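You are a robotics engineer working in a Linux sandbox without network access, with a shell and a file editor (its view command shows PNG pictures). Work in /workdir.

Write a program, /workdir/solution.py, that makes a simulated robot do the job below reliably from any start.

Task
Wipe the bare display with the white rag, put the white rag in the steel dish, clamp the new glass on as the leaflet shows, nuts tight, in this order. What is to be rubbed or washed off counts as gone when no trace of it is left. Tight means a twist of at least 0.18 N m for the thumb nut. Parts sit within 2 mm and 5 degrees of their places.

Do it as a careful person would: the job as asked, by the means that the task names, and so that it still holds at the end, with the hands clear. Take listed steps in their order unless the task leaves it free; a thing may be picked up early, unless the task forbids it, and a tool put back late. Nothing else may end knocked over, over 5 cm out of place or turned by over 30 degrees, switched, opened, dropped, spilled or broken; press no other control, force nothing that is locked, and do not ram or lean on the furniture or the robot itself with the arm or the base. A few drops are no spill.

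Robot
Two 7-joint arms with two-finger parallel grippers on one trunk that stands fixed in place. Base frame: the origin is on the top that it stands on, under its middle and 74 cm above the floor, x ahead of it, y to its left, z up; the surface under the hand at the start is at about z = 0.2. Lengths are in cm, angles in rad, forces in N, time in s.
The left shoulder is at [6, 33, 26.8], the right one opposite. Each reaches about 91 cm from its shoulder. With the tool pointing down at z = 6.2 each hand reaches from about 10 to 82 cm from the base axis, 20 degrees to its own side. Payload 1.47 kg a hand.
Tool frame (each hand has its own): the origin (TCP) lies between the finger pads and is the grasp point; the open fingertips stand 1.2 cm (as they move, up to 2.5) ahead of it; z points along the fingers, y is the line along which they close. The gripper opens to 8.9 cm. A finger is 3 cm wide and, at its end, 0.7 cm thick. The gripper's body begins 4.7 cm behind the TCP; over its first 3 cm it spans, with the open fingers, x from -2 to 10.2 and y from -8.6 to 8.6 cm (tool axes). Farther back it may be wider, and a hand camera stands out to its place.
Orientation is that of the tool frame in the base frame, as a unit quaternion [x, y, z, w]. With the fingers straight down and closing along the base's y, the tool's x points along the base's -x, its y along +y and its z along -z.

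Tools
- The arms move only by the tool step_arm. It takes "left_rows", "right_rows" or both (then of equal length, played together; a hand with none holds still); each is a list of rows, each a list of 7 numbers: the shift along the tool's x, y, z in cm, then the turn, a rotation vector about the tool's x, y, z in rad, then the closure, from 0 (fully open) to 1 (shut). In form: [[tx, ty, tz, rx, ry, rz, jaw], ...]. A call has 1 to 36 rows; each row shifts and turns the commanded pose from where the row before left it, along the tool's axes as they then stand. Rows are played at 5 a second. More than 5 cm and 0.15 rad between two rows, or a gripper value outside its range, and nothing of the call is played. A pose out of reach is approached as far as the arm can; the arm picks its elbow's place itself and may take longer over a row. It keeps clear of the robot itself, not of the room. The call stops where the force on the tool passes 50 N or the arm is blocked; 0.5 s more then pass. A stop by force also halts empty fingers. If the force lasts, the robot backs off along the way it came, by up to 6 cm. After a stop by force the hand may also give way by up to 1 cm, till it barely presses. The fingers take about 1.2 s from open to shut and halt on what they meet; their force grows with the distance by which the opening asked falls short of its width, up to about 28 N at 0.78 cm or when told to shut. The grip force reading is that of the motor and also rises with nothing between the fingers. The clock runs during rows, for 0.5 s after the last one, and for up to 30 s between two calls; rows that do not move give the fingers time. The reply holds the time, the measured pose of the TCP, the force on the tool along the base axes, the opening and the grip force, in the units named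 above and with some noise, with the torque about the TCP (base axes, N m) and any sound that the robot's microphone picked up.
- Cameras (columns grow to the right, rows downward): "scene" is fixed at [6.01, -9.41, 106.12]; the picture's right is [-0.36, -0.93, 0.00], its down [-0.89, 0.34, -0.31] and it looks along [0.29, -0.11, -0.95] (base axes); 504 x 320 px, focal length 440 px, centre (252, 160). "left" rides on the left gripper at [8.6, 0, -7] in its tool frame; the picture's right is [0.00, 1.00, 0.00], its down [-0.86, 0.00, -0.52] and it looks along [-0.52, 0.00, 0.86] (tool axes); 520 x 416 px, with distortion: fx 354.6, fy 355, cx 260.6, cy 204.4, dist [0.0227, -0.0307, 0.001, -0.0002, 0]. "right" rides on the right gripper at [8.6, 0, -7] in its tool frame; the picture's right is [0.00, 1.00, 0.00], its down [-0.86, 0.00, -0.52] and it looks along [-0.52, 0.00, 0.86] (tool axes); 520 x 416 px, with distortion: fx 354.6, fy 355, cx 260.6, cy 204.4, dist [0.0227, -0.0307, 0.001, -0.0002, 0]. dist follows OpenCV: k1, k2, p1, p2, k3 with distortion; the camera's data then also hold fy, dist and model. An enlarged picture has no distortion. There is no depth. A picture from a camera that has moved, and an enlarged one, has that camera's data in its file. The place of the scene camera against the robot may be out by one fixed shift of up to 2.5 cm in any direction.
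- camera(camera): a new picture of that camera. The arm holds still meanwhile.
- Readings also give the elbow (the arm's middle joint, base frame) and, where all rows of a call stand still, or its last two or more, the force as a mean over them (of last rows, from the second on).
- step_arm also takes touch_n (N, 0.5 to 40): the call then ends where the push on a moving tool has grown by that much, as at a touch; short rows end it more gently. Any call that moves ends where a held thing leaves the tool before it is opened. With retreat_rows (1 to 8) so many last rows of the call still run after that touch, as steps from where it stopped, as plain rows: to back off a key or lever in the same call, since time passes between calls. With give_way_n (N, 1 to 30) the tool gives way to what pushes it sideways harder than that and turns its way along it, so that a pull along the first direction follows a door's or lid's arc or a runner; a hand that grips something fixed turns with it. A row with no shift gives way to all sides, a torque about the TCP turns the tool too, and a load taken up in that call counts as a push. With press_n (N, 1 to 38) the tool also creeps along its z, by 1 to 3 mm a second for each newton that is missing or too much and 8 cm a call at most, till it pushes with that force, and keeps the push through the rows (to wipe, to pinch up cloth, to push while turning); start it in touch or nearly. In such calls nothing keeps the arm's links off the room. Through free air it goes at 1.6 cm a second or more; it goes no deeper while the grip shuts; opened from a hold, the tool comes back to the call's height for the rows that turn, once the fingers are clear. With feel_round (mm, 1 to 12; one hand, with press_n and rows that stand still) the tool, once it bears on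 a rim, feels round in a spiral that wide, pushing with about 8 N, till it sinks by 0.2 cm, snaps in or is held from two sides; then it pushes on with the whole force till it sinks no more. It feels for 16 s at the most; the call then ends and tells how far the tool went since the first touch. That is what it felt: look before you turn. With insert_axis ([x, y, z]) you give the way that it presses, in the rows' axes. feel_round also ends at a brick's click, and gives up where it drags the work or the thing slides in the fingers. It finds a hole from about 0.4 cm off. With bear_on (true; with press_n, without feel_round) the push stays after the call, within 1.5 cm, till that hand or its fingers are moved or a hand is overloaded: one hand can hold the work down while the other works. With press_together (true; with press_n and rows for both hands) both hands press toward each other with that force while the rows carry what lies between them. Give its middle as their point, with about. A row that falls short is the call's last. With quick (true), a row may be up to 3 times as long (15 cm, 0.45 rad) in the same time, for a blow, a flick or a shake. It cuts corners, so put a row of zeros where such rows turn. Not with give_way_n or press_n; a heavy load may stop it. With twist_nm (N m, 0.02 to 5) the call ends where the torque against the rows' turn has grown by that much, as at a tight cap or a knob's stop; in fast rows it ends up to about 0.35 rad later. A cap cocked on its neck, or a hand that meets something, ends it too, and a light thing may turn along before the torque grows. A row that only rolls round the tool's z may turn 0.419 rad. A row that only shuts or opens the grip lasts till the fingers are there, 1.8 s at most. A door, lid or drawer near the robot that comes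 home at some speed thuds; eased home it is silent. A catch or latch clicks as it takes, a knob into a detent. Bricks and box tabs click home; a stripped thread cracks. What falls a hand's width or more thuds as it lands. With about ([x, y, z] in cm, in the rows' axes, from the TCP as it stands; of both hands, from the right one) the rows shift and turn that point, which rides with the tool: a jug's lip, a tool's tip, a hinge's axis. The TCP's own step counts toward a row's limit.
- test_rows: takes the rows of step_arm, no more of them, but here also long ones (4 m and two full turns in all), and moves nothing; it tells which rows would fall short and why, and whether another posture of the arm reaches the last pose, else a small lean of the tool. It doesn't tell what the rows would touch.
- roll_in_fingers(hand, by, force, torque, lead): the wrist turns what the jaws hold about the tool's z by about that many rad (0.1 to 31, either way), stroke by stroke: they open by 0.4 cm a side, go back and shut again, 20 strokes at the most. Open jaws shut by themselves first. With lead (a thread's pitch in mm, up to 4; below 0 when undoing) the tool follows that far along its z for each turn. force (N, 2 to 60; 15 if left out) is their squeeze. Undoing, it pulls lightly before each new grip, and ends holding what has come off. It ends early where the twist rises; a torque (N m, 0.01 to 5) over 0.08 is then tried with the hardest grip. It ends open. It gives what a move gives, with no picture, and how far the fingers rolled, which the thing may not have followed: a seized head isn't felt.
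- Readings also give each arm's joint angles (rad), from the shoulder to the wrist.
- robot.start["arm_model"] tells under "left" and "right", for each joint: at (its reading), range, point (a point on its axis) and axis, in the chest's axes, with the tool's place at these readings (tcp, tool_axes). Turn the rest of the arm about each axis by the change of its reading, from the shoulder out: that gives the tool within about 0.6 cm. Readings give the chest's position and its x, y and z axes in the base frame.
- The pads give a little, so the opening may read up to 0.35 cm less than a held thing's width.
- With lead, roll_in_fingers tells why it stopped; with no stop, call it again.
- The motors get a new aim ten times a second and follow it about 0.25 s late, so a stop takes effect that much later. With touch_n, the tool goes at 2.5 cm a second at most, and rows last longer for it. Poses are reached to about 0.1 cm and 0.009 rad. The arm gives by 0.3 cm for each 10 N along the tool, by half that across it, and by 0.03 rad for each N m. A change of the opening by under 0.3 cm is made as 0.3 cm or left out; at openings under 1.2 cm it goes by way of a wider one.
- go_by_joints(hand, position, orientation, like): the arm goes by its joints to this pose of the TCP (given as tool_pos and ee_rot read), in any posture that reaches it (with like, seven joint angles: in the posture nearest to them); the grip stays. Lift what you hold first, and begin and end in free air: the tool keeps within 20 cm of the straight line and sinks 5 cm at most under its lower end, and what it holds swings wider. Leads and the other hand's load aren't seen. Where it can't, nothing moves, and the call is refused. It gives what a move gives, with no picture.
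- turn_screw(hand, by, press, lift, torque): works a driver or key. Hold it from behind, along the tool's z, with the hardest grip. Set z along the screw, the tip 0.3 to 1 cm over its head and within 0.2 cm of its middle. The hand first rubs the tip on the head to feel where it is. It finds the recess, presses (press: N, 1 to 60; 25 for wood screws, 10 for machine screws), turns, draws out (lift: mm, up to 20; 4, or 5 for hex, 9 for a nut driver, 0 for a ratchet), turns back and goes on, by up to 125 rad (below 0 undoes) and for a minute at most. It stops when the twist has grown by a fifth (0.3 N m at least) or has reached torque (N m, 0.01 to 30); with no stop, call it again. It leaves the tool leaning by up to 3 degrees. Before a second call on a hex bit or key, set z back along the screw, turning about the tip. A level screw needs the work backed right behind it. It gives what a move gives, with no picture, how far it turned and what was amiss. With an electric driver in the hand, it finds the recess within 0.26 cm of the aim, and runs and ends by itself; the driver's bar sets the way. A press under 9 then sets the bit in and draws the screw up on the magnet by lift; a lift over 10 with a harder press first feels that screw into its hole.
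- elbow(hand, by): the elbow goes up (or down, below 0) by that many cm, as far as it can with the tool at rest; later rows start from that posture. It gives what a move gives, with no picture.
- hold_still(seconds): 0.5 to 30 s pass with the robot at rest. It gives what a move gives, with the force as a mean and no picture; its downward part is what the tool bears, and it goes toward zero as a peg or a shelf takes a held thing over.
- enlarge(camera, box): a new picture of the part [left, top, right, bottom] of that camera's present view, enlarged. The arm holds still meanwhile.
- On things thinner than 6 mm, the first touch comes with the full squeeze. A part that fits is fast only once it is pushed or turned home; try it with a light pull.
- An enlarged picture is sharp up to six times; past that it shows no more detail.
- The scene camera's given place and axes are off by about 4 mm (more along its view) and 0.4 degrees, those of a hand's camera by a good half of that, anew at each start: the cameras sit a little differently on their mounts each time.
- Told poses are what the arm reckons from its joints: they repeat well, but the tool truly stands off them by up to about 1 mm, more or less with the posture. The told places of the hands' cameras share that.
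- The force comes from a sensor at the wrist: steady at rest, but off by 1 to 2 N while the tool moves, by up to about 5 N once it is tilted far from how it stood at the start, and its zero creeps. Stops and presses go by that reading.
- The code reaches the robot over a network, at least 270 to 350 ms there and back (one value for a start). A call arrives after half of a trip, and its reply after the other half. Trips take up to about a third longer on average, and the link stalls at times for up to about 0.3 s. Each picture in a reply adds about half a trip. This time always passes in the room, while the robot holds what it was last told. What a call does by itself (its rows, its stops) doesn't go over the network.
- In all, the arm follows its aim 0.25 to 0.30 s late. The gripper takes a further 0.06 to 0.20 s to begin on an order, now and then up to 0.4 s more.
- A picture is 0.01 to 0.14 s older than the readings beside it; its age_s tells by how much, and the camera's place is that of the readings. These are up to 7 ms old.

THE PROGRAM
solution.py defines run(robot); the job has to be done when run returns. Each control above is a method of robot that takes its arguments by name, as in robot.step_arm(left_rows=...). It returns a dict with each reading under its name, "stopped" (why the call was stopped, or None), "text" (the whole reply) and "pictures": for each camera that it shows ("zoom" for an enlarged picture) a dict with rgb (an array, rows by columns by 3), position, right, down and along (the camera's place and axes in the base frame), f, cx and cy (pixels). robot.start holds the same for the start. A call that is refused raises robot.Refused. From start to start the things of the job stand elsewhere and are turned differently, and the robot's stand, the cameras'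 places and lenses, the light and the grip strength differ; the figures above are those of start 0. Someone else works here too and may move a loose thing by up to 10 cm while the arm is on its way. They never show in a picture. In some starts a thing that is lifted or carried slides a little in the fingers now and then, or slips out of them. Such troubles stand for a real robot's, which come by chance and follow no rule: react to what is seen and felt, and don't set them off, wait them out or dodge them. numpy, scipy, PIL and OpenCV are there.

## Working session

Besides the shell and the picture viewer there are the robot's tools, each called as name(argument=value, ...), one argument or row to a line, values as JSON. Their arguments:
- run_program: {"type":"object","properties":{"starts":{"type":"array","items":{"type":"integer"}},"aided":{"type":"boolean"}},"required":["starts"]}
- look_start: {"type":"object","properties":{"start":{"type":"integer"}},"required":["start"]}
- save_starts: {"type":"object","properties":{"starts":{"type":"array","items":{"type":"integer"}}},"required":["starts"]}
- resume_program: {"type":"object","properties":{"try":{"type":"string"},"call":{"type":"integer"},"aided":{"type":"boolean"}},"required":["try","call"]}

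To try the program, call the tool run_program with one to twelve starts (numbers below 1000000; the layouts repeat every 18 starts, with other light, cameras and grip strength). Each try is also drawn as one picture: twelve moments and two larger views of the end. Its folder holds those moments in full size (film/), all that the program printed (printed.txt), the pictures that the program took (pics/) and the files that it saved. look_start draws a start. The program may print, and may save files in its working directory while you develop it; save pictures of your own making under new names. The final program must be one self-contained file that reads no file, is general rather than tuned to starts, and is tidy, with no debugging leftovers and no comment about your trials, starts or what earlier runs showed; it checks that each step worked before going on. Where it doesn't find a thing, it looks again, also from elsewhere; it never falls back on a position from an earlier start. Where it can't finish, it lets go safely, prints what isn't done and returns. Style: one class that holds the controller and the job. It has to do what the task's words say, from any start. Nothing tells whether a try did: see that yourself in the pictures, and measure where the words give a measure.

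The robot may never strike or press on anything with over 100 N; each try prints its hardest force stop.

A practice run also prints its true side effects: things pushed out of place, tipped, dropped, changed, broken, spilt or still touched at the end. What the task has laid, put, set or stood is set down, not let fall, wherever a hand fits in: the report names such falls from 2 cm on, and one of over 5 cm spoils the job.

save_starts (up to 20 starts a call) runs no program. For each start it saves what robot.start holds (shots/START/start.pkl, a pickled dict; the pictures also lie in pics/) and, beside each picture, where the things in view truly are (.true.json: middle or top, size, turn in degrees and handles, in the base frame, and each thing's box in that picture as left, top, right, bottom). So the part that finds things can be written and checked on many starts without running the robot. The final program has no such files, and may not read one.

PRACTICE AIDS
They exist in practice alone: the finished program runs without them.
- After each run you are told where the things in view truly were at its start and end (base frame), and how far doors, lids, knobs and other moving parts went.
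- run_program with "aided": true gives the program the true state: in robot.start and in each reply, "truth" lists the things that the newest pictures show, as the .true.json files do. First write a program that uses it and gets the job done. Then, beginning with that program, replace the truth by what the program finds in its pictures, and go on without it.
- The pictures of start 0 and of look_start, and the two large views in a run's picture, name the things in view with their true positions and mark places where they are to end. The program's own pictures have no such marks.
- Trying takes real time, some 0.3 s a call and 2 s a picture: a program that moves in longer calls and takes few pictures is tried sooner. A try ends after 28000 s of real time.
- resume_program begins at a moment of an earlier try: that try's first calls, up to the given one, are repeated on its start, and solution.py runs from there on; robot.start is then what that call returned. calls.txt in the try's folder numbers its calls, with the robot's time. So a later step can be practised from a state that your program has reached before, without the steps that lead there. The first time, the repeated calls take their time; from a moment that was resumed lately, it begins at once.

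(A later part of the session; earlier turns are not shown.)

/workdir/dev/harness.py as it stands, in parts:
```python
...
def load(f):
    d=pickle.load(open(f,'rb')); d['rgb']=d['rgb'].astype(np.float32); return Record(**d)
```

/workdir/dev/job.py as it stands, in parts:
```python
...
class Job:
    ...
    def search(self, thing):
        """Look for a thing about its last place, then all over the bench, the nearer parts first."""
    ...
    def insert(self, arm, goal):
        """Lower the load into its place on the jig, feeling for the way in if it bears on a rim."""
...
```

run_program(
  starts=[420,421,422,423,424,425,426,427,428,429,430,431],
  aided=true,
)

```text
start 420: the program ran to its end; ended at 864 s after 427 calls; force stops 0; side effects: none; picture: runs/028_start420/film.png
truly, at the start (base frame, cm): white rag middle [33.9, -31.3, 1.5], its own corners [[35.6, -28.7, 2.2], [36.4, -29.4, 1.6], [36.2, -29.4, 1.0], [34.9, -29.1, 0.5]], 31% lying open; bare display middle [17.1, -1.6, 1.5], turned 1.0 degrees; dish top [36.5, -19.8, 0.6], turned -90.0 degrees; end guide middle [42.1, -62.2, 0.8], turned -79.0 degrees; cover glass middle [16.9, 9.4, 1.4], turned 1.0 degrees; silicone pad middle [24.6, -44.9, 0.6], turned -82.0 degrees; nylon washer middle [47.0, -44.5, 0.5], turned -71.0 degrees; nylon washer middle [33.1, -43.6, 0.5], turned 71.0 degrees; thumb nut middle [32.9, -3.9, 0.9], turned 105.0 degrees; thumb nut middle [27.8, 0.9, 0.9], turned 0.0 degrees; leaflet middle [57.6, -16.4, 13.5], turned -85.0 degrees; steel dish middle [36.5, -19.8, 1.3], turned -90.0 degrees; stock carton middle [60.1, 26.4, 7.5], turned 3.0 degrees; stock carton middle [60.3, 26.7, 4.5], turned 0.0 degrees; stock carton middle [60.5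, 27.0, 1.5], turned -2.0 degrees; glass rest middle [17.0, 4.4, 0.8], turned -89.0 degrees
truly, at the end (base frame, cm): white rag middle [33.9, -31.3, 1.5], its own corners [[35.6, -28.7, 2.2], [36.4, -29.4, 1.6], [36.2, -29.4, 1.0], [34.9, -29.1, 0.5]], 31% lying open; dish top [36.5, -19.8, 0.6], turned -90.0 degrees; end guide middle [23.0, -31.6, 2.0], turned -90.0 degrees; silicone pad middle [23.0, -25.0, 2.6], turned -90.0 degrees; pressure plate middle [23.0, -25.0, 3.3], turned 90.0 degrees; thumb nut middle [23.0, -34.6, 5.5], turned -179.0 degrees; thumb nut middle [23.0, -15.4, 4.9], turned -158.0 degrees; stock carton middle [60.1, 26.4, 7.5], turned 3.0 degrees; stock carton middle [60.3, 26.7, 4.5], turned 0.0 degrees; stock carton middle [60.5, 27.0, 1.5], turned -2.0 degrees; steel dish middle [36.5, -19.8, 1.3], turned -90.0 degrees
Not done
The job is done.

start 421: the program ran to its end; ended at 947 s after 465 calls; force stops 0; side effects: none; picture: runs/028_start421/film.png
truly, at the start (base frame, cm): white rag middle [38.9, -21.3, 1.5], its own corners [[40.6, -18.7, 2.2], [41.4, -19.4, 1.6], [41.2, -19.4, 1.0], [39.9, -19.1, 0.5]], 31% lying open; bare display middle [29.6, 9.2, 1.5], turned 23.0 degrees; dish top [41.5, -9.8, 0.6], turned -90.0 degrees; end guide middle [23.1, -55.1, 0.8], turned -136.0 degrees; cover glass middle [25.2, 19.3, 1.4], turned 23.0 degrees; silicone pad middle [38.8, -32.7, 0.6], turned -115.0 degrees; pressure plate middle [19.7, -34.1, 0.6], turned -88.0 degrees; nylon washer middle [44.5, -44.9, 0.5], turned 93.0 degrees; nylon washer middle [31.9, -49.5, 0.5], turned -41.0 degrees; thumb nut middle [33.5, 0.4, 0.9], turned 75.0 degrees; thumb nut middle [42.0, 7.1, 0.9], turned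 33.0 degrees; steel dish middle [41.5, -9.8, 1.3], turned -90.0 degrees; leaflet middle [65.3, -14.0, 13.5], turned -94.0 degrees; glass rest middle [27.2, 14.7, 0.8], turned -67.0 degrees; stock carton middle [65.1, 36.4, 7.5], turned 3.0 degrees; stock carton middle [65.3, 36.7, 4.5], turned 0.0 degrees
truly, at the end (base frame, cm): white rag middle [38.9, -21.3, 1.5], its own corners [[40.6, -18.7, 2.2], [41.4, -19.4, 1.6], [41.2, -19.4, 1.0], [39.9, -19.1, 0.5]], 31% lying open; bare display middle [26.6, 1.2, 1.2], turned 28.0 degrees; dish top [43.1, -10.0, 0.6], turned -94.0 degrees; end guide middle [28.0, -21.6, 2.0], turned -90.0 degrees; silicone pad middle [28.0, -15.0, 2.3], turned -90.0 degrees; pressure plate middle [28.0, -15.1, 3.0], turned -90.0 degrees; nylon washer middle [28.1, -5.4, 3.7], turned -68.0 degrees; thumb nut middle [28.0, -24.6, 4.6], turned 23.0 degrees; thumb nut middle [28.0, -5.4, 5.5], turned 23.0 degrees; glass rest middle [26.6, 15.2, 0.8], turned -70.0 degrees; stock carton middle [65.1, 36.4, 7.5], turned 3.0 degrees; stock carton middle [65.3, 36.7, 4.5], turned 0.0 degrees; stock carton middle [65.5, 37.0, 1.5], turned -2.0 degrees
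Not done
The job is done.

start 422: the program ran to its end; ended at 978 s after 493 calls; force stops 0; side effects: gp nut1 on the floor; picture: runs/028_start422/film.png
truly, at the start (base frame, cm): white rag middle [38.9, -26.4, 1.5], its own corners [[40.5, -23.7, 2.2], [41.4, -24.4, 1.6], [41.2, -24.4, 1.0], [39.9, -24.1, 0.5]], 31% lying open; bare display middle [24.1, -0.9, 1.5], turned -14.0 degrees; dish top [42.5, -8.4, 0.6], turned -179.0 degrees; end guide middle [44.4, -33.3, 0.8], turned 25.0 degrees; cover glass middle [26.8, 9.8, 1.4], turned -14.0 degrees; silicone pad middle [40.2, -44.1, 0.6], turned -22.0 degrees; pressure plate middle [19.6, -54.9, 0.6], turned -121.0 degrees; nylon washer middle [38.1, -60.6, 0.5], turned 148.0 degrees; nylon washer middle [32.7, -52.2, 0.5], turned -69.0 degrees; thumb nut middle [20.1, -14.7, 0.9], turned 90.0 degrees; thumb nut middle [40.5, 4.5, 0.9], turned 125.0 degrees; steel dish middle [42.5, -8.4, 1.3], turned -179.0 degrees; leaflet middle [64.2, -18.1, 13.5], turned -98.0 degrees; glass rest middle [25.6, 4.9, 0.8], turned -104.0 degrees; stock carton middle [65.1, 31.4, 7.5], turned 3.0 degrees; stock carton middle [65.3, 31.7, 4.5], turned 0.0 degrees
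truly, at the end (base frame, cm): white rag middle [38.9, -26.4, 1.5], its own corners [[40.5, -23.7, 2.2], [41.4, -24.4, 1.6], [41.2, -24.4, 1.0], [39.9, -24.1, 0.5]], 31% lying open; dish top [42.8, -8.4, 0.6], turned -177.0 degrees; silicone pad middle [28.1, -20.0, 2.6], turned -90.0 degrees; pressure plate middle [28.0, -20.0, 3.3], turned -90.0 degrees; thumb nut middle [-140.0, -37.2, -73.3], turned -140.0 degrees; thumb nut middle [28.0, -10.4, 4.9], turned -30.0 degrees; stock carton middle [65.1, 31.4, 7.5], turned 3.0 degrees; stock carton middle [65.3, 31.7, 4.5], turned 0.0 degrees
Not done
The job is done.

start 423: the program ran to its end; ended at 822 s after 404 calls; force stops 0; side effects: none; picture: runs/028_start423/film.png
truly, at the start (base frame, cm): white rag middle [38.9, -31.3, 1.5], its own corners [[40.6, -28.7, 2.2], [41.4, -29.4, 1.6], [41.2, -29.4, 1.0], [39.9, -29.1, 0.5]], 31% lying open; bare display middle [23.6, -3.2, 1.5], turned 10.0 degrees; dish top [39.6, -18.7, 0.6], turned -80.0 degrees; end guide middle [42.3, -67.3, 0.8], turned 36.0 degrees; cover glass middle [21.6, 7.6, 1.4], turned 10.0 degrees; silicone pad middle [39.8, -43.8, 0.6], turned -94.0 degrees; pressure plate middle [28.8, -59.0, 0.6], turned 88.0 degrees; nylon washer middle [20.2, -32.6, 0.5], turned -132.0 degrees; nylon washer middle [53.3, -44.4, 0.5], turned -148.0 degrees; thumb nut middle [34.4, -3.3, 0.9], turned 92.0 degrees; thumb nut middle [39.0, -5.5, 0.9], turned -86.0 degrees; glass rest middle [22.5, 2.7, 0.8], turned -80.0 degrees; steel dish middle [39.6, -18.7, 1.3], turned -80.0 degrees; leaflet middle [63.9, -17.6, 13.5], turned -96.0 degrees
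truly, at the end (base frame, cm): white rag middle [38.9, -31.3, 1.5], its own corners [[40.6, -28.7, 2.2], [41.4, -29.4, 1.6], [41.2, -29.4, 1.0], [39.9, -29.1, 0.5]], 31% lying open; dish top [39.6, -18.7, 0.6], turned -80.0 degrees; end guide middle [28.0, -31.6, 2.0], turned -90.0 degrees; cover glass middle [24.7, -9.2, 0.9], turned 11.0 degrees; silicone pad middle [28.1, -25.2, 2.4], turned -90.0 degrees; pressure plate middle [28.0, -25.1, 3.2], turned 90.0 degrees; thumb nut middle [28.0, -15.4, 5.5], turned 23.0 degrees; thumb nut middle [28.0, -34.6, 5.5], turned 68.0 degrees
Not done
The job is done.

start 424: the program ran to its end; ended at 992 s after 457 calls; force stops 0; side effects: none; picture: runs/028_start424/film.png
truly, at the start (base frame, cm): white rag middle [38.9, -26.3, 1.5], its own corners [[40.6, -23.7, 2.2], [41.4, -24.4, 1.6], [41.2, -24.4, 1.0], [39.9, -24.1, 0.5]], 31% lying open; bare display middle [27.9, 0.8, 1.5], turned 24.0 degrees; dish top [41.5, -14.8, 0.6], turned -90.0 degrees; end guide middle [41.0, -42.4, 0.8], turned -4.0 degrees; cover glass middle [23.4, 10.8, 1.4], turned 24.0 degrees; silicone pad middle [32.8, -41.3, 0.6], turned -96.0 degrees; pressure plate middle [22.6, -53.2, 0.6], turned 103.0 degrees; nylon washer middle [49.6, -32.9, 0.5], turned -119.0 degrees; thumb nut middle [43.4, 9.8, 0.9], turned -111.0 degrees; thumb nut middle [40.5, -2.2, 0.9], turned 111.0 degrees; leaflet middle [65.1, -22.6, 13.5], turned -93.0 degrees; glass rest middle [25.5, 6.3, 0.8], turned -66.0 degrees; steel dish middle [41.5, -14.8, 1.3], turned -90.0 degrees; heat tape roll middle [68.5, -72.0, 1.0], turned -90.0 degrees
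truly, at the end (base frame, cm): white rag middle [38.9, -26.3, 1.5], its own corners [[40.6, -23.7, 2.2], [41.4, -24.4, 1.6], [41.2, -24.4, 1.0], [39.9, -24.1, 0.5]], 31% lying open; bare display middle [27.2, -3.8, 1.5], turned 98.0 degrees; dish top [42.2, -14.7, 0.6], turned -88.0 degrees; end guide middle [42.7, -42.2, 1.8], turned -81.0 degrees; silicone pad middle [28.1, -20.0, 2.3], turned -90.0 degrees; pressure plate middle [28.0, -20.1, 3.0], turned 90.0 degrees; thumb nut middle [28.0, -10.4, 5.5], turned -158.0 degrees; thumb nut middle [36.5, -17.8, 1.5], turned 89.0 degrees; stock carton middle [65.1, 31.4, 7.5], turned 3.0 degrees; stock carton middle [65.3, 31.7, 4.5], turned 0.0 degrees
Not done
Not done
Not done
The job is done.

start 425: the program ran to its end; ended at 734 s after 378 calls; force stops 0; side effects: none; picture: runs/028_start425/film.png
truly, at the start (base frame, cm): white rag middle [38.9, -26.3, 1.5], its own corners [[40.6, -23.7, 2.2], [41.4, -24.4, 1.6], [41.2, -24.4, 1.0], [39.9, -24.1, 0.5]], 31% lying open; bare display middle [20.2, 2.6, 1.5], turned -13.0 degrees; dish top [41.5, -14.8, 0.6], turned -90.0 degrees; end guide middle [35.1, -59.5, 0.8], turned -66.0 degrees; cover glass middle [22.6, 13.3, 1.4], turned -13.0 degrees; silicone pad middle [45.2, -41.6, 0.6], turned 129.0 degrees; pressure plate middle [19.6, -58.3, 0.6], turned 133.0 degrees; nylon washer middle [48.1, -56.0, 0.5], turned 157.0 degrees; thumb nut middle [36.7, 17.2, 0.9], turned 102.0 degrees; thumb nut middle [22.1, -6.9, 0.9], turned -56.0 degrees; steel dish middle [41.5, -14.8, 1.3], turned -90.0 degrees; glass rest middle [21.5, 8.5, 0.8], turned -103.0 degrees; leaflet middle [64.3, -27.4, 13.5], turned -88.0 degrees
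truly, at the end (base frame, cm): white rag middle [38.9, -26.3, 1.5], its own corners [[40.6, -23.7, 2.2], [41.4, -24.4, 1.6], [41.2, -24.4, 1.0], [39.9, -24.1, 0.5]], 31% lying open; dish top [41.5, -14.8, 0.6], turned -90.0 degrees; end guide middle [28.0, -26.5, 2.0], turned -90.0 degrees; silicone pad middle [28.0, -20.0, 2.6], turned 90.0 degrees; pressure plate middle [28.0, -20.0, 3.3], turned 90.0 degrees; nylon washer middle [27.9, -10.4, 4.0], turned 103.0 degrees; thumb nut middle [28.0, -10.4, 5.5], turned 106.0 degrees; stock carton middle [65.1, 31.4, 7.5], turned 3.0 degrees; stock carton middle [65.3, 31.7, 4.5], turned 0.0 degrees
The job is done.

start 426: the program ran to its end; ended at 857 s after 437 calls; force stops 0; side effects: none; picture: runs/028_start426/film.png
truly, at the start (base frame, cm): white rag middle [38.9, -21.3, 1.5], its own corners [[40.6, -18.7, 2.2], [41.4, -19.4, 1.6], [41.2, -19.4, 1.0], [39.9, -19.1, 0.5]], 31% lying open; bare display middle [24.4, 1.8, 1.5], turned 17.0 degrees; dish top [41.5, -9.8, 0.6], turned -90.0 degrees; end guide middle [47.1, -45.8, 0.8], turned 50.0 degrees; cover glass middle [21.3, 12.3, 1.4], turned 17.0 degrees; silicone pad middle [35.6, -36.0, 0.6], turned -113.0 degrees; pressure plate middle [24.7, -41.1, 0.6], turned -86.0 degrees; nylon washer middle [45.4, -21.3, 0.5], turned 80.0 degrees; nylon washer middle [39.3, -26.1, 0.5], turned -143.0 degrees; thumb nut middle [19.3, -18.8, 0.8], turned 79.0 degrees; thumb nut middle [45.1, 1.0, 0.9], turned -46.0 degrees; glass rest middle [22.7, 7.5, 0.8], turned -73.0 degrees; steel dish middle [41.5, -9.8, 1.3], turned -90.0 degrees; leaflet middle [63.0, -8.0, 13.5], turned -80.0 degrees
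truly, at the end (base frame, cm): white rag middle [39.7, -21.1, 1.5], its own corners [[40.1, -18.0, 2.2], [41.3, -18.3, 1.6], [41.3, -18.6, 1.0], [40.0, -18.7, 0.5]], 33% lying open; dish top [41.5, -9.8, 0.6], turned -90.0 degrees; end guide middle [28.0, -21.6, 2.0], turned -90.0 degrees; silicone pad middle [28.1, -15.0, 2.6], turned -90.0 degrees; pressure plate middle [28.0, -15.1, 3.3], turned -90.0 degrees; nylon washer middle [28.0, -5.3, 4.0], turned 78.0 degrees; thumb nut middle [28.0, -24.6, 5.5], turned 47.0 degrees; thumb nut middle [28.0, -5.4, 5.5], turned 94.0 degrees; stock carton middle [65.1, 36.4, 7.5], turned 3.0 degrees; stock carton middle [65.3, 36.7, 4.5], turned 0.0 degrees; stock carton middle [65.5, 37.0, 1.5], turned -2.0 degrees
The job is done.

start 427: the program ran to its end; ended at 692 s after 361 calls; force stops 0; side effects: none; picture: runs/028_start427/film.png
truly, at the start (base frame, cm): white rag middle [33.9, -26.3, 1.5], its own corners [[35.6, -23.7, 2.2], [36.4, -24.4, 1.6], [36.2, -24.4, 1.0], [34.9, -24.1, 0.5]], 31% lying open; bare display middle [17.8, 0.0, 1.5], turned 12.0 degrees; dish top [36.5, -14.8, 0.6], turned -90.0 degrees; end guide middle [36.7, -34.2, 0.8], turned 88.0 degrees; cover glass middle [15.5, 10.7, 1.4], turned 12.0 degrees; silicone pad middle [37.4, -56.5, 0.6], turned 94.0 degrees; pressure plate middle [17.2, -48.2, 0.6], turned -100.0 degrees; nylon washer middle [26.2, -54.5, 0.5], turned -86.0 degrees; nylon washer middle [31.4, -45.3, 0.5], turned -172.0 degrees; thumb nut middle [34.7, 22.3, 0.9], turned -3.0 degrees; thumb nut middle [14.7, -17.3, 0.9], turned -105.0 degrees; steel dish middle [36.5, -14.8, 1.3], turned -90.0 degrees; glass rest middle [16.5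, 5.8, 0.8], turned -78.0 degrees
truly, at the end (base frame, cm): white rag middle [33.9, -26.3, 1.5], its own corners [[35.6, -23.7, 2.2], [36.4, -24.4, 1.6], [36.2, -24.4, 1.0], [34.9, -24.1, 0.5]], 31% lying open; dish top [36.5, -14.8, 0.6], turned -90.0 degrees; end guide middle [23.0, -26.5, 2.0], turned -90.0 degrees; silicone pad middle [23.1, -20.0, 2.6], turned 90.0 degrees; pressure plate middle [23.0, -19.9, 3.3], turned -90.0 degrees; nylon washer middle [23.0, -10.3, 4.0], turned -157.0 degrees; thumb nut middle [23.0, -10.4, 5.5], turned -95.0 degrees; thumb nut middle [23.0, -29.6, 5.5], turned 64.0 degrees; stock carton middle [60.1, 31.4, 7.5], turned 3.0 degrees; stock carton middle [60.3, 31.7, 4.5], turned 0.0 degrees; stock carton middle [60.5, 32.0, 1.5], turned -2.0 degrees
The job is done.

start 428: the program ran to its end; ended at 788 s after 408 calls; force stops 0; side effects: none; picture: runs/028_start428/film.png
truly, at the start (base frame, cm): white rag middle [33.9, -21.3, 1.5], its own corners [[35.6, -18.7, 2.2], [36.4, -19.4, 1.6], [36.2, -19.4, 1.0], [34.9, -19.1, 0.5]], 31% lying open; bare display middle [28.3, 7.0, 1.5], turned 31.0 degrees; dish top [36.1, -10.9, 0.6], turned -18.0 degrees; end guide middle [39.8, -43.7, 0.8], turned -175.0 degrees; cover glass middle [22.6, 16.4, 1.4], turned 31.0 degrees; silicone pad middle [27.3, -40.3, 0.6], turned -94.0 degrees; pressure plate middle [18.0, -47.7, 0.6], turned -87.0 degrees; nylon washer middle [17.0, -2.6, 0.5], turned -121.0 degrees; nylon washer middle [38.3, -53.1, 0.5], turned -129.0 degrees; thumb nut middle [14.8, -15.5, 0.9], turned -29.0 degrees; thumb nut middle [44.6, 6.3, 0.9], turned -127.0 degrees; leaflet middle [59.5, -13.7, 13.5], turned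 -93.0 degrees; steel dish middle [36.1, -10.9, 1.3], turned -18.0 degrees; glass rest middle [25.2, 12.1, 0.8], turned -59.0 degrees
truly, at the end (base frame, cm): white rag middle [33.9, -21.3, 1.5], its own corners [[35.6, -18.7, 2.2], [36.4, -19.4, 1.6], [36.2, -19.4, 1.0], [34.9, -19.1, 0.5]], 31% lying open; bare display middle [23.0, -15.0, 1.9], turned -90.0 degrees; dish top [36.1, -10.9, 0.6], turned -18.0 degrees; end guide middle [23.0, -21.6, 2.0], turned -90.0 degrees; cover glass middle [23.0, -15.0, 2.2], turned 90.0 degrees; silicone pad middle [23.1, -14.9, 2.6], turned -90.0 degrees; pressure plate middle [23.1, -15.0, 3.3], turned -90.0 degrees; nylon washer middle [23.0, -5.4, 4.0], turned 34.0 degrees; thumb nut middle [23.0, -24.6, 5.5], turned -112.0 degrees; thumb nut middle [22.0, 2.0, 0.9], turned 111.0 degrees; stock carton middle [60.1, 36.4, 7.5], turned 3.0 degrees; stock carton middle [60.3, 36.7, 4.5], turned 0.0 degrees; stock carton middle [60.5, 37.0, 1.5], turned -2.0 degrees; glass rest middle [25.2, 12.1, 0.8], turned -59.0 degrees
Mishap: the fingers met something at the end guide.
Not done
The job is done.

start 429: the program ran to its end; ended at 853 s after 428 calls; force stops 0; side effects: none; picture: runs/028_start429/film.png
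truly, at the start (base frame, cm): white rag middle [38.9, -26.3, 1.5], its own corners [[40.6, -23.7, 2.2], [41.4, -24.4, 1.6], [41.2, -24.4, 1.0], [39.9, -24.1, 0.5]], 31% lying open; bare display middle [26.7, -0.6, 1.5], turned -13.0 degrees; dish top [41.5, -14.8, 0.6], turned -90.0 degrees; end guide middle [46.0, -61.6, 0.8], turned -14.0 degrees; cover glass middle [29.3, 10.1, 1.4], turned -13.0 degrees; silicone pad middle [41.4, -42.4, 0.6], turned 31.0 degrees; pressure plate middle [23.0, -48.8, 0.6], turned -118.0 degrees; nylon washer middle [40.6, -31.6, 0.5], turned 1.0 degrees; nylon washer middle [27.6, -63.5, 0.4], turned 55.0 degrees; thumb nut middle [47.6, -2.9, 0.9], turned 118.0 degrees; thumb nut middle [53.4, 0.3, 0.9], turned 134.0 degrees; steel dish middle [41.5, -14.8, 1.3], turned -90.0 degrees; glass rest middle [28.1, 5.2, 0.8], turned -103.0 degrees; leaflet middle [62.5, -25.6, 13.5], turned -94.0 degrees
truly, at the end (base frame, cm): white rag middle [38.9, -26.3, 1.5], its own corners [[40.6, -23.7, 2.2], [41.4, -24.4, 1.6], [41.2, -24.4, 1.0], [39.9, -24.1, 0.5]], 31% lying open; dish top [41.5, -14.8, 0.6], turned -90.0 degrees; end guide middle [28.0, -26.6, 2.0], turned -90.0 degrees; silicone pad middle [28.1, -20.1, 2.6], turned 90.0 degrees; pressure plate middle [28.0, -20.1, 3.3], turned -90.0 degrees; nylon washer middle [28.0, -29.6, 4.0], turned -53.0 degrees; thumb nut middle [35.5, -16.1, 1.5], turned 98.0 degrees; thumb nut middle [28.0, -10.4, 4.9], turned 104.0 degrees; stock carton middle [65.1, 31.4, 7.5], turned 3.0 degrees; stock carton middle [65.3, 31.7, 4.5], turned 0.0 degrees
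Mishap: the fingers met something at the end guide.
Not done
The job is done.

start 430: the program ran to its end; ended at 815 s after 406 calls; force stops 0; side effects: none; picture: runs/028_start430/film.png
truly, at the start (base frame, cm): white rag middle [38.9, -21.3, 1.5], its own corners [[40.6, -18.7, 2.2], [41.4, -19.4, 1.6], [41.2, -19.4, 1.0], [39.9, -19.1, 0.5]], 31% lying open; bare display middle [19.6, 3.1, 1.4], turned 3.0 degrees; dish top [41.5, -9.8, 0.6], turned -90.0 degrees; end guide middle [29.0, -53.7, 0.8], turned 104.0 degrees; cover glass middle [19.1, 14.1, 1.3], turned 3.0 degrees; silicone pad middle [29.6, -42.3, 0.6], turned -101.0 degrees; pressure plate middle [20.1, -42.8, 0.6], turned -85.0 degrees; nylon washer middle [38.4, -31.4, 0.5], turned 49.0 degrees; thumb nut middle [50.7, 5.0, 0.9], turned -113.0 degrees; thumb nut middle [35.0, 13.0, 0.9], turned -165.0 degrees; steel dish middle [41.5, -9.8, 1.3], turned -90.0 degrees; leaflet middle [62.7, -26.5, 13.5], turned -104.0 degrees
truly, at the end (base frame, cm): white rag middle [38.9, -21.3, 1.5], its own corners [[40.6, -18.7, 2.2], [41.4, -19.4, 1.6], [41.2, -19.4, 1.0], [39.9, -19.1, 0.5]], 31% lying open; dish top [41.5, -9.8, 0.6], turned -90.0 degrees; end guide middle [28.0, -21.6, 2.0], turned -90.0 degrees; cover glass middle [28.1, -15.1, 2.2], turned 90.0 degrees; silicone pad middle [28.0, -15.0, 2.6], turned -90.0 degrees; pressure plate middle [20.5, -26.5, 1.2], turned -75.0 degrees; nylon washer middle [28.0, -5.4, 1.7], turned -67.0 degrees; nylon washer middle [28.0, -24.6, 1.7], turned 165.0 degrees; thumb nut middle [28.1, -24.6, 4.3], turned 23.0 degrees; thumb nut middle [28.0, -5.3, 4.3], turned -67.0 degrees; stock carton middle [65.1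, 36.4, 7.5], turned 3.0 degrees; stock carton middle [65.3, 36.7, 4.5], turned 0.0 degrees; stock carton middle [65.5, 37.0, 1.5], turned -2.0 degrees
Not done
The job is done.

start 431: the program ran to its end; ended at 681 s after 361 calls; force stops 0; side effects: gp dish was pushed out of place; picture: runs/028_start431/film.png
truly, at the start (base frame, cm): white rag middle [38.9, -31.3, 1.5], its own corners [[40.6, -28.7, 2.2], [41.4, -29.4, 1.6], [41.2, -29.4, 1.0], [39.9, -29.1, 0.5]], 31% lying open; bare display middle [19.5, -3.3, 1.5], turned -31.0 degrees; dish top [41.5, -19.8, 0.6], turned -90.0 degrees; end guide middle [41.9, -43.8, 0.8], turned -18.0 degrees; cover glass middle [25.1, 6.1, 1.4], turned -31.0 degrees; silicone pad middle [33.0, -43.2, 0.6], turned -86.0 degrees; pressure plate middle [19.4, -61.4, 0.6], turned 166.0 degrees; nylon washer middle [50.3, -60.1, 0.5], turned 61.0 degrees; nylon washer middle [40.3, -59.9, 0.5], turned 155.0 degrees; thumb nut middle [30.2, 15.9, 0.9], turned 10.0 degrees; thumb nut middle [31.8, -12.1, 0.9], turned 9.0 degrees; glass rest middle [22.6, 1.8, 0.8], turned -121.0 degrees; leaflet middle [58.9, -28.2, 13.5], turned -87.0 degrees; steel dish middle [41.5, -19.8, 1.3], turned -90.0 degrees
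truly, at the end (base frame, cm): white rag middle [38.9, -31.3, 1.5], its own corners [[40.6, -28.7, 2.2], [41.4, -29.4, 1.6], [41.2, -29.4, 1.0], [39.9, -29.1, 0.5]], 31% lying open; dish top [21.0, -16.7, 2.5], turned 179.0 degrees; end guide middle [28.0, -31.5, 2.0], turned -90.0 degrees; silicone pad middle [28.1, -25.1, 2.6], turned -90.0 degrees; pressure plate middle [28.0, -25.0, 3.3], turned 90.0 degrees; nylon washer middle [28.0, -15.3, 4.0], turned 169.0 degrees; thumb nut middle [28.0, -15.4, 5.5], turned 20.0 degrees; thumb nut middle [28.0, -34.6, 5.5], turned 79.0 degrees; steel dish middle [20.8, -16.7, 3.2], turned 179.0 degrees
The job is done.
```

```bash
cd /workdir; cat > dev/sm.py <<'E'
import re,glob,sys
SH={'slipped out':'slip','met something':'met','did not close':'noclose','does not sit well':'badhold','askew':'askew','not go into':'noin','sit in its':'nosit','not found':'NF','could not be taken':'notake','out of reach':'OOR','time':'T','could not get':'nogo'}
for f in sorted(glob.glob(f'/workdir/runs/{sys.argv[1]}*/log.txt')):
    out=[];cur=None
    for l in open(f):
        m=re.search(r'== (\S+) ?(\S*) #(\d+)',l)
        if m: cur=[m[2][:5] or m[1][:5],m[3],[]]; out.append(cur)
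        elif 'DROP' in l: cur[2].append('D'+l.split('DROP')[1].split()[0])
        elif l.startswith('Mishap'):
            w=next((v for k,v in SH.items() if k in l),l[8:40].strip())
            if not(w=='slip' and cur[2] and cur[2][-1][0]=='D') and not(w=='T' and cur[2][-1:]==['T']): cur[2].append(w)
        elif l.startswith('Not done'): cur[2].append('**FAIL**')
    print(f.split('/')[-2][-3:],' | '.join('%s#%s %s'%(a,n,','.join(c)) for a,n,c in out if c))
E
python3 dev/sm.py 028; cat > dev/st.sh <<'E'
# st.sh RUN STEP [width]
awk -v n="#$2" '/\] ==/{on=($NF==n)} on{sub(/\| *[0-9]+\]/,"]"); gsub(/ +/," "); sub(/; the commanded pose is now the measured one/,""); sub(/the held thing left the tool/,"left"); if($0!~/Mishap: time/)print substr($0,1,'${3:-170}')}' /workdir/runs/$1/log.txt
E
sh dev/st.sh 028_start431 6;  sh dev/st.sh 028_start431 7
```

```text
420 displ#6 D1.0,noclose | glass#7 D0.0 | pad#8 D0.0 | plate#9 D0.0 | nut#12 D0.0 | nut#13 D0.0,badhold,badhold,badhold,badhold,nosit,**FAIL**
421 guide#5 D0.3,noclose | displ#6 D0.3,met,met,noclose,met,T,**FAIL** | glass#7 D0.6 | pad#8 D0.6 | plate#9 D1.0 | washe#11 D0.0 | nut#12 D0.0 | nut#13 D1.0
422 displ#6 D0.0 | glass#7 D0.3 | pad#8 D0.0 | plate#9 D0.0 | washe#10 D1.0 | washe#11 noclose | nut#12 D1.0,NF,NF,T,**FAIL** | nut#13 D0.6,askew
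423 displ#6 D0.3 | glass#7 D0.3,noclose,noclose,met,noclose,T,**FAIL** | pad#8 D0.0 | plate#9 D0.0 | washe#10 noclose | nut#12 D1.0 | nut#13 D0.6
424 guide#5 D0.0,NF,T,**FAIL** | displ#6 D0.0,nogo,nogo,nogo,nogo,**FAIL** | glass#7 D0.6 | pad#8 D1.0 | washe#10 D0.0 | nut#12 D0.6,NF,T,**FAIL** | nut#13 D1.0,askew
425 guide#5 D0.0 | displ#6 D0.0 | glass#7 D1.0,nosit | nut#12 D1.0 | nut#13 D0.3
426 guide#5 D0.6 | displ#6 D0.3 | glass#7 D0.0 | pad#8 D0.3 | plate#9 noclose,D0.0 | nut#12 askew,D0.0 | nut#13 D0.0,badhold
427 displ#6 D0.0 | glass#7 D0.0,nosit | pad#8 D0.0 | plate#9 D0.0 | nut#12 D0.0 | nut#13 D0.6
428 guide#5 met | displ#6 D0.0 | glass#7 D1.0 | plate#9 D0.3 | nut#12 D0.0 | nut#13 D0.0,nosit,nosit,badhold,T,**FAIL**
429 guide#5 met,D0.0 | displ#6 D0.6 | glass#7 D0.0 | plate#9 D0.0 | washe#10 askew | nut#12 D1.0,NF,T,**FAIL** | nut#13 D0.3
430 guide#5 D1.0 | displ#6 D0.6 | glass#7 D0.0 | plate#9 D0.6,nogo,nogo,nogo,nogo,nogo,**FAIL** | washe#11 noclose | nut#12 D0.3,badhold | nut#13 D1.0,badhold
431 displ#6 D0.3,noclose | glass#7 D0.0 | pad#8 D0.0 | plate#9 D0.0 | nut#12 D0.0 | nut#13 D0.3
[ 110.0] == place_on_jig display #6
[ 116.1] confirm 16 display True (19.56 -3.19 1.19 -30.9° t0.2) 0.85+0.93/1.00 TRUE [19.5, -3.3] [1.3, 1.6] y-31.0 t0
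[ 116.1] take ('right', 'folded') (19.31 -3.19 3.26 -30.7° t0.0) open 7.1 merit 3.91 off -0.0 
[ 124.8] grip 5.68 21.5 (19.56 -3.16 3.37 -30.9° t0.2) [0.3, 0.5, 0.5]
[ 126.4] hold 17 (-0.04 0.10 -0.18 -0.1° t0.2) 0.91/1.00 at (19.55 -3.08 7.75 -30.9° t0.3) TRUE [19.5, -3.2] [7.8, 8.1] y-31.0 t0
[ 128.3] DROP 0.3 (22.37 -10.25 9.88 -30.9° t0.2)
[ 132.8] LOST in step_arm None [[28.11, 47.99, 22.02], [25.7, -18.63, 9.85]] [8.88, 5.12]
Mishap: the display slipped out of the fingers.
[ 155.2] examine 21 display True (21.87 -12.07 1.15 -20.9° t16.2) 0.83+0.82/1.00 0.83+0.82/1.00 0.47+0.75/1.00 TRUE [21.7, -12.1] [-0.1, 2.5] y-21.0 t13
[ 165.8] verify 22 True (21.85 -12.05 1.10 -20.8° t15.8) 0.79/0.92
[ 165.8] take ('right', 'folded') (21.91 -11.43 3.35 159.1° t16.2) open 6.4 merit -0.49 off 0.0 FEEL 
[ 172.6] lower to 2.70 touch 3.25 
[ 175.1] grip 5.12 0.0 (21.94 -11.46 3.35 159.2° t16.3) [0.1, 1.1, 0.2]
[ 176.3] grip 6.4 0.0 (21.94 -11.46 3.34 159.2° t16.3) [0.2, 0.6, 0.1]
Mishap: the fingers did not close on the display.
[ 187.6] examine 24 display True (21.77 -12.29 1.09 -19.8° t10.8) 0.54+0.79/1.00 0.54+0.79/1.00 0.55+0.78/1.00 TRUE [21.6, -12.3] [-0.1, 2.5] y-20.0 t10
[ 197.2] verify 25 True (21.75 -12.28 1.07 -20.0° t10.9) 0.99/0.79
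[ 197.2] take ('right', 'folded') (22.86 -12.40 3.12 160.2° t10.8) open 7.1 merit 2.23 off -1.3 FEEL 
[ 204.7] lower to 2.29 touch 2.77 
[ 207.9] grip 5.72 18.8 (22.88 -12.31 3.03 160.1° t10.8) [0.1, 0.4, 0.6]
[ 209.5] hold 26 (-0.14 0.11 0.05 0.2° t0.3) 0.87/1.00 at (21.71 -12.11 7.76 -19.6° t10.8) TRUE [21.6, -12.2] [6.6, 9.2] y-19.0 t10
[ 216.1] hold 27 (-0.09 -0.05 0.03 0.0° t0.2) 0.92/1.00 at (28.11 -24.89 3.08 -89.8° t0.5) TRUE [28.0, -24.9] [3.0, 3.4] y-90.0 t1
[ 220.2] lower to 3.17 touch 3.66 part 1.84
[ 223.2] sits 28 True (0.00 -0.05 -0.02 -0.3° t0.9) 0.88/1.00 TRUE [28.0, -25.0] [1.8, 2.1] y-90.0 t0
[ 223.2] == place_on_jig glass #7
[ 227.1] confirm 29 glass True (25.29 6.18 1.26 149.0° t0.1) 0.97+1.00/1.00 TRUE [25.1, 6.1] [1.3, 1.5] y-31.0 t0
[ 227.1] take ('right', 'folded') (24.88 6.15 3.17 149.0° t0.0) open 7.1 merit 4.19 off -0.0 
[ 235.8] grip 5.68 16.6 (25.34 6.24 3.16 149.1° t0.0) [0.4, 0.6, 0.4]
[ 237.4] hold 30 (0.14 -0.11 -0.03 -0.2° t0.2) 0.96/1.00 at (25.28 6.33 7.86 149.0° t0.2) TRUE [25.1, 6.3] [7.9, 8.0] y-31.0 t0
[ 239.0] DROP 0.0 (25.39 6.16 7.96 149.1° t0.0)
[ 244.1] LOST in step_arm None [[28.12, 47.97, 22.01], [25.37, 6.16, 7.97]] [8.88, 5.12]
Mishap: the glass slipped out of the fingers.
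[ 262.3] examine 32 glass True (24.60 5.25 1.29 149.1° t0.0) 0.94+1.00/1.00 0.94+1.00/1.00 0.89+1.00/1.00 TRUE [24.6, 5.3] [1.3, 1.5] y-31.0 t0
[ 268.1] verify 33 True (24.58 5.25 1.28 149.2° t0.3) 1.00/1.00
[ 268.1] take ('left', 'upright') (24.60 5.25 3.17 -30.9° t0.0) open 7.1 merit 4.19 off 0.0 
[ 276.5] grip 5.68 16.3 (24.57 5.26 3.17 -30.7° t0.2) [0.1, -0.1, 0.3]
[ 278.2] hold 34 (0.01 0.07 -0.05 0.2° t0.3) 0.92/1.00 at (24.54 5.25 7.91 149.5° t0.2) TRUE [24.6, 5.3] [7.9, 8.1] y-31.0 t0
[ 284.0] hold 35 (-0.00 -0.09 0.05 -0.2° t0.2) 0.99/1.00 at (28.15 -25.07 3.16 90.2° t0.1) TRUE [28.1, -25.0] [3.2, 3.3] y-90.0 t0
[ 287.8] lower to 3.45 touch 4.18 part 2.31
[ 290.6] sits 36 True (0.02 0.04 -0.06 -0.2° t0.1) 0.97/1.00 TRUE [28.0, -25.0] [2.1, 2.3] y-90.0 t0
```

```bash
cd /workdir && python3 - <<'E'
import pickle,glob,sys
sys.path.insert(0,'dev')
import numpy as np
last=None
for f in sorted(glob.glob('runs/028_start431/v*.pkl')):
    d=pickle.load(open(f,'rb'))
    t=[t['centre'] for t in d['now'] if t['name']=='steel dish']
    if t and t!=last: print(f[-30:],d['time'],t,d['hand'],d['tool'][:3,3].round(1)); last=t
E
grep -n "STOPPED\|REFUSED\|posture off" runs/028_*/log.txt | grep -v "it sank" | cut -c1-230 | sed 's/runs.028_start//; s/log.txt//' | head -30
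```

```text
t431/v001_survey_look_from.pkl 10.5 [[41.5, -19.8, 1.3]] left [34.  0. 32.]
tart431/v073_nut_look_from.pkl 599.3 [[41.5, -20.1, 1.3]] left [28.5 -6.5 12.2]
art431/v078_nut_check_hold.pkl 653.2 [[41.3, -19.9, 7.9]] right [ 39.9 -12.6   9.7]
art431/v079_nut_check_hold.pkl 658.0 [[20.5, -16.8, 7.0]] right [ 27.8 -15.3   9.1]
_start431/v080_nut_sits_at.pkl 674.4 [[20.8, -16.7, 3.2]] right [ 27.8 -15.6   9.8]
421/:173:[ 815.6| 1220]    REFUSED go_by_joints it found no way there; nothing moved {'position': [14.0, -57.0, 11.0], 'like': [0.25, 0.48, -1.79, 2.51, -2.5, -0.86, 1.12]}
421/:174:[ 815.6| 1221]    REFUSED go_by_joints it found no way there; nothing moved {'position': [34.86, -0.39, 12.21], 'like': [0.86, 0.06, 0.0, 2.3, 0.0, 0.78, 0.07]}
430/:91:[ 426.2|  629]    REFUSED go_by_joints it found no way there; nothing moved {'position': [22.01, -31.87, 20.9], 'like': [1.33, 0.77, 0.0, 0.99, -0.0, 1.38, 0.03]}
430/:93:[ 448.5|  664]    REFUSED go_by_joints it found no way there; nothing moved {'position': [22.16, -35.0, 9.8], 'like': [2.11, 0.66, -2.91, 3.04, -2.5, -0.7, -0.02]}
430/:95:[ 448.5|  677]    REFUSED go_by_joints it found no way there; nothing moved {'position': [22.16, -35.0, 9.8], 'like': [2.11, 0.66, -2.91, 3.04, -2.5, -0.7, -0.02]}
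430/:97:[ 448.5|  688]    REFUSED go_by_joints it found no way there; nothing moved {'position': [22.16, -35.0, 9.8], 'like': [2.11, 0.66, -2.91, 3.04, -2.5, -0.7, -0.02]}
430/:99:[ 448.5|  698]    REFUSED go_by_joints it found no way there; nothing moved {'position': [22.16, -35.0, 9.8], 'like': [2.11, 0.66, -2.91, 3.04, -2.5, -0.7, -0.02]}
430/:101:[ 448.5|  709]    REFUSED go_by_joints it found no way there; nothing moved {'position': [22.16, -35.0, 9.8], 'like': [2.11, 0.66, -2.91, 3.04, -2.5, -0.7, -0.02]}
```

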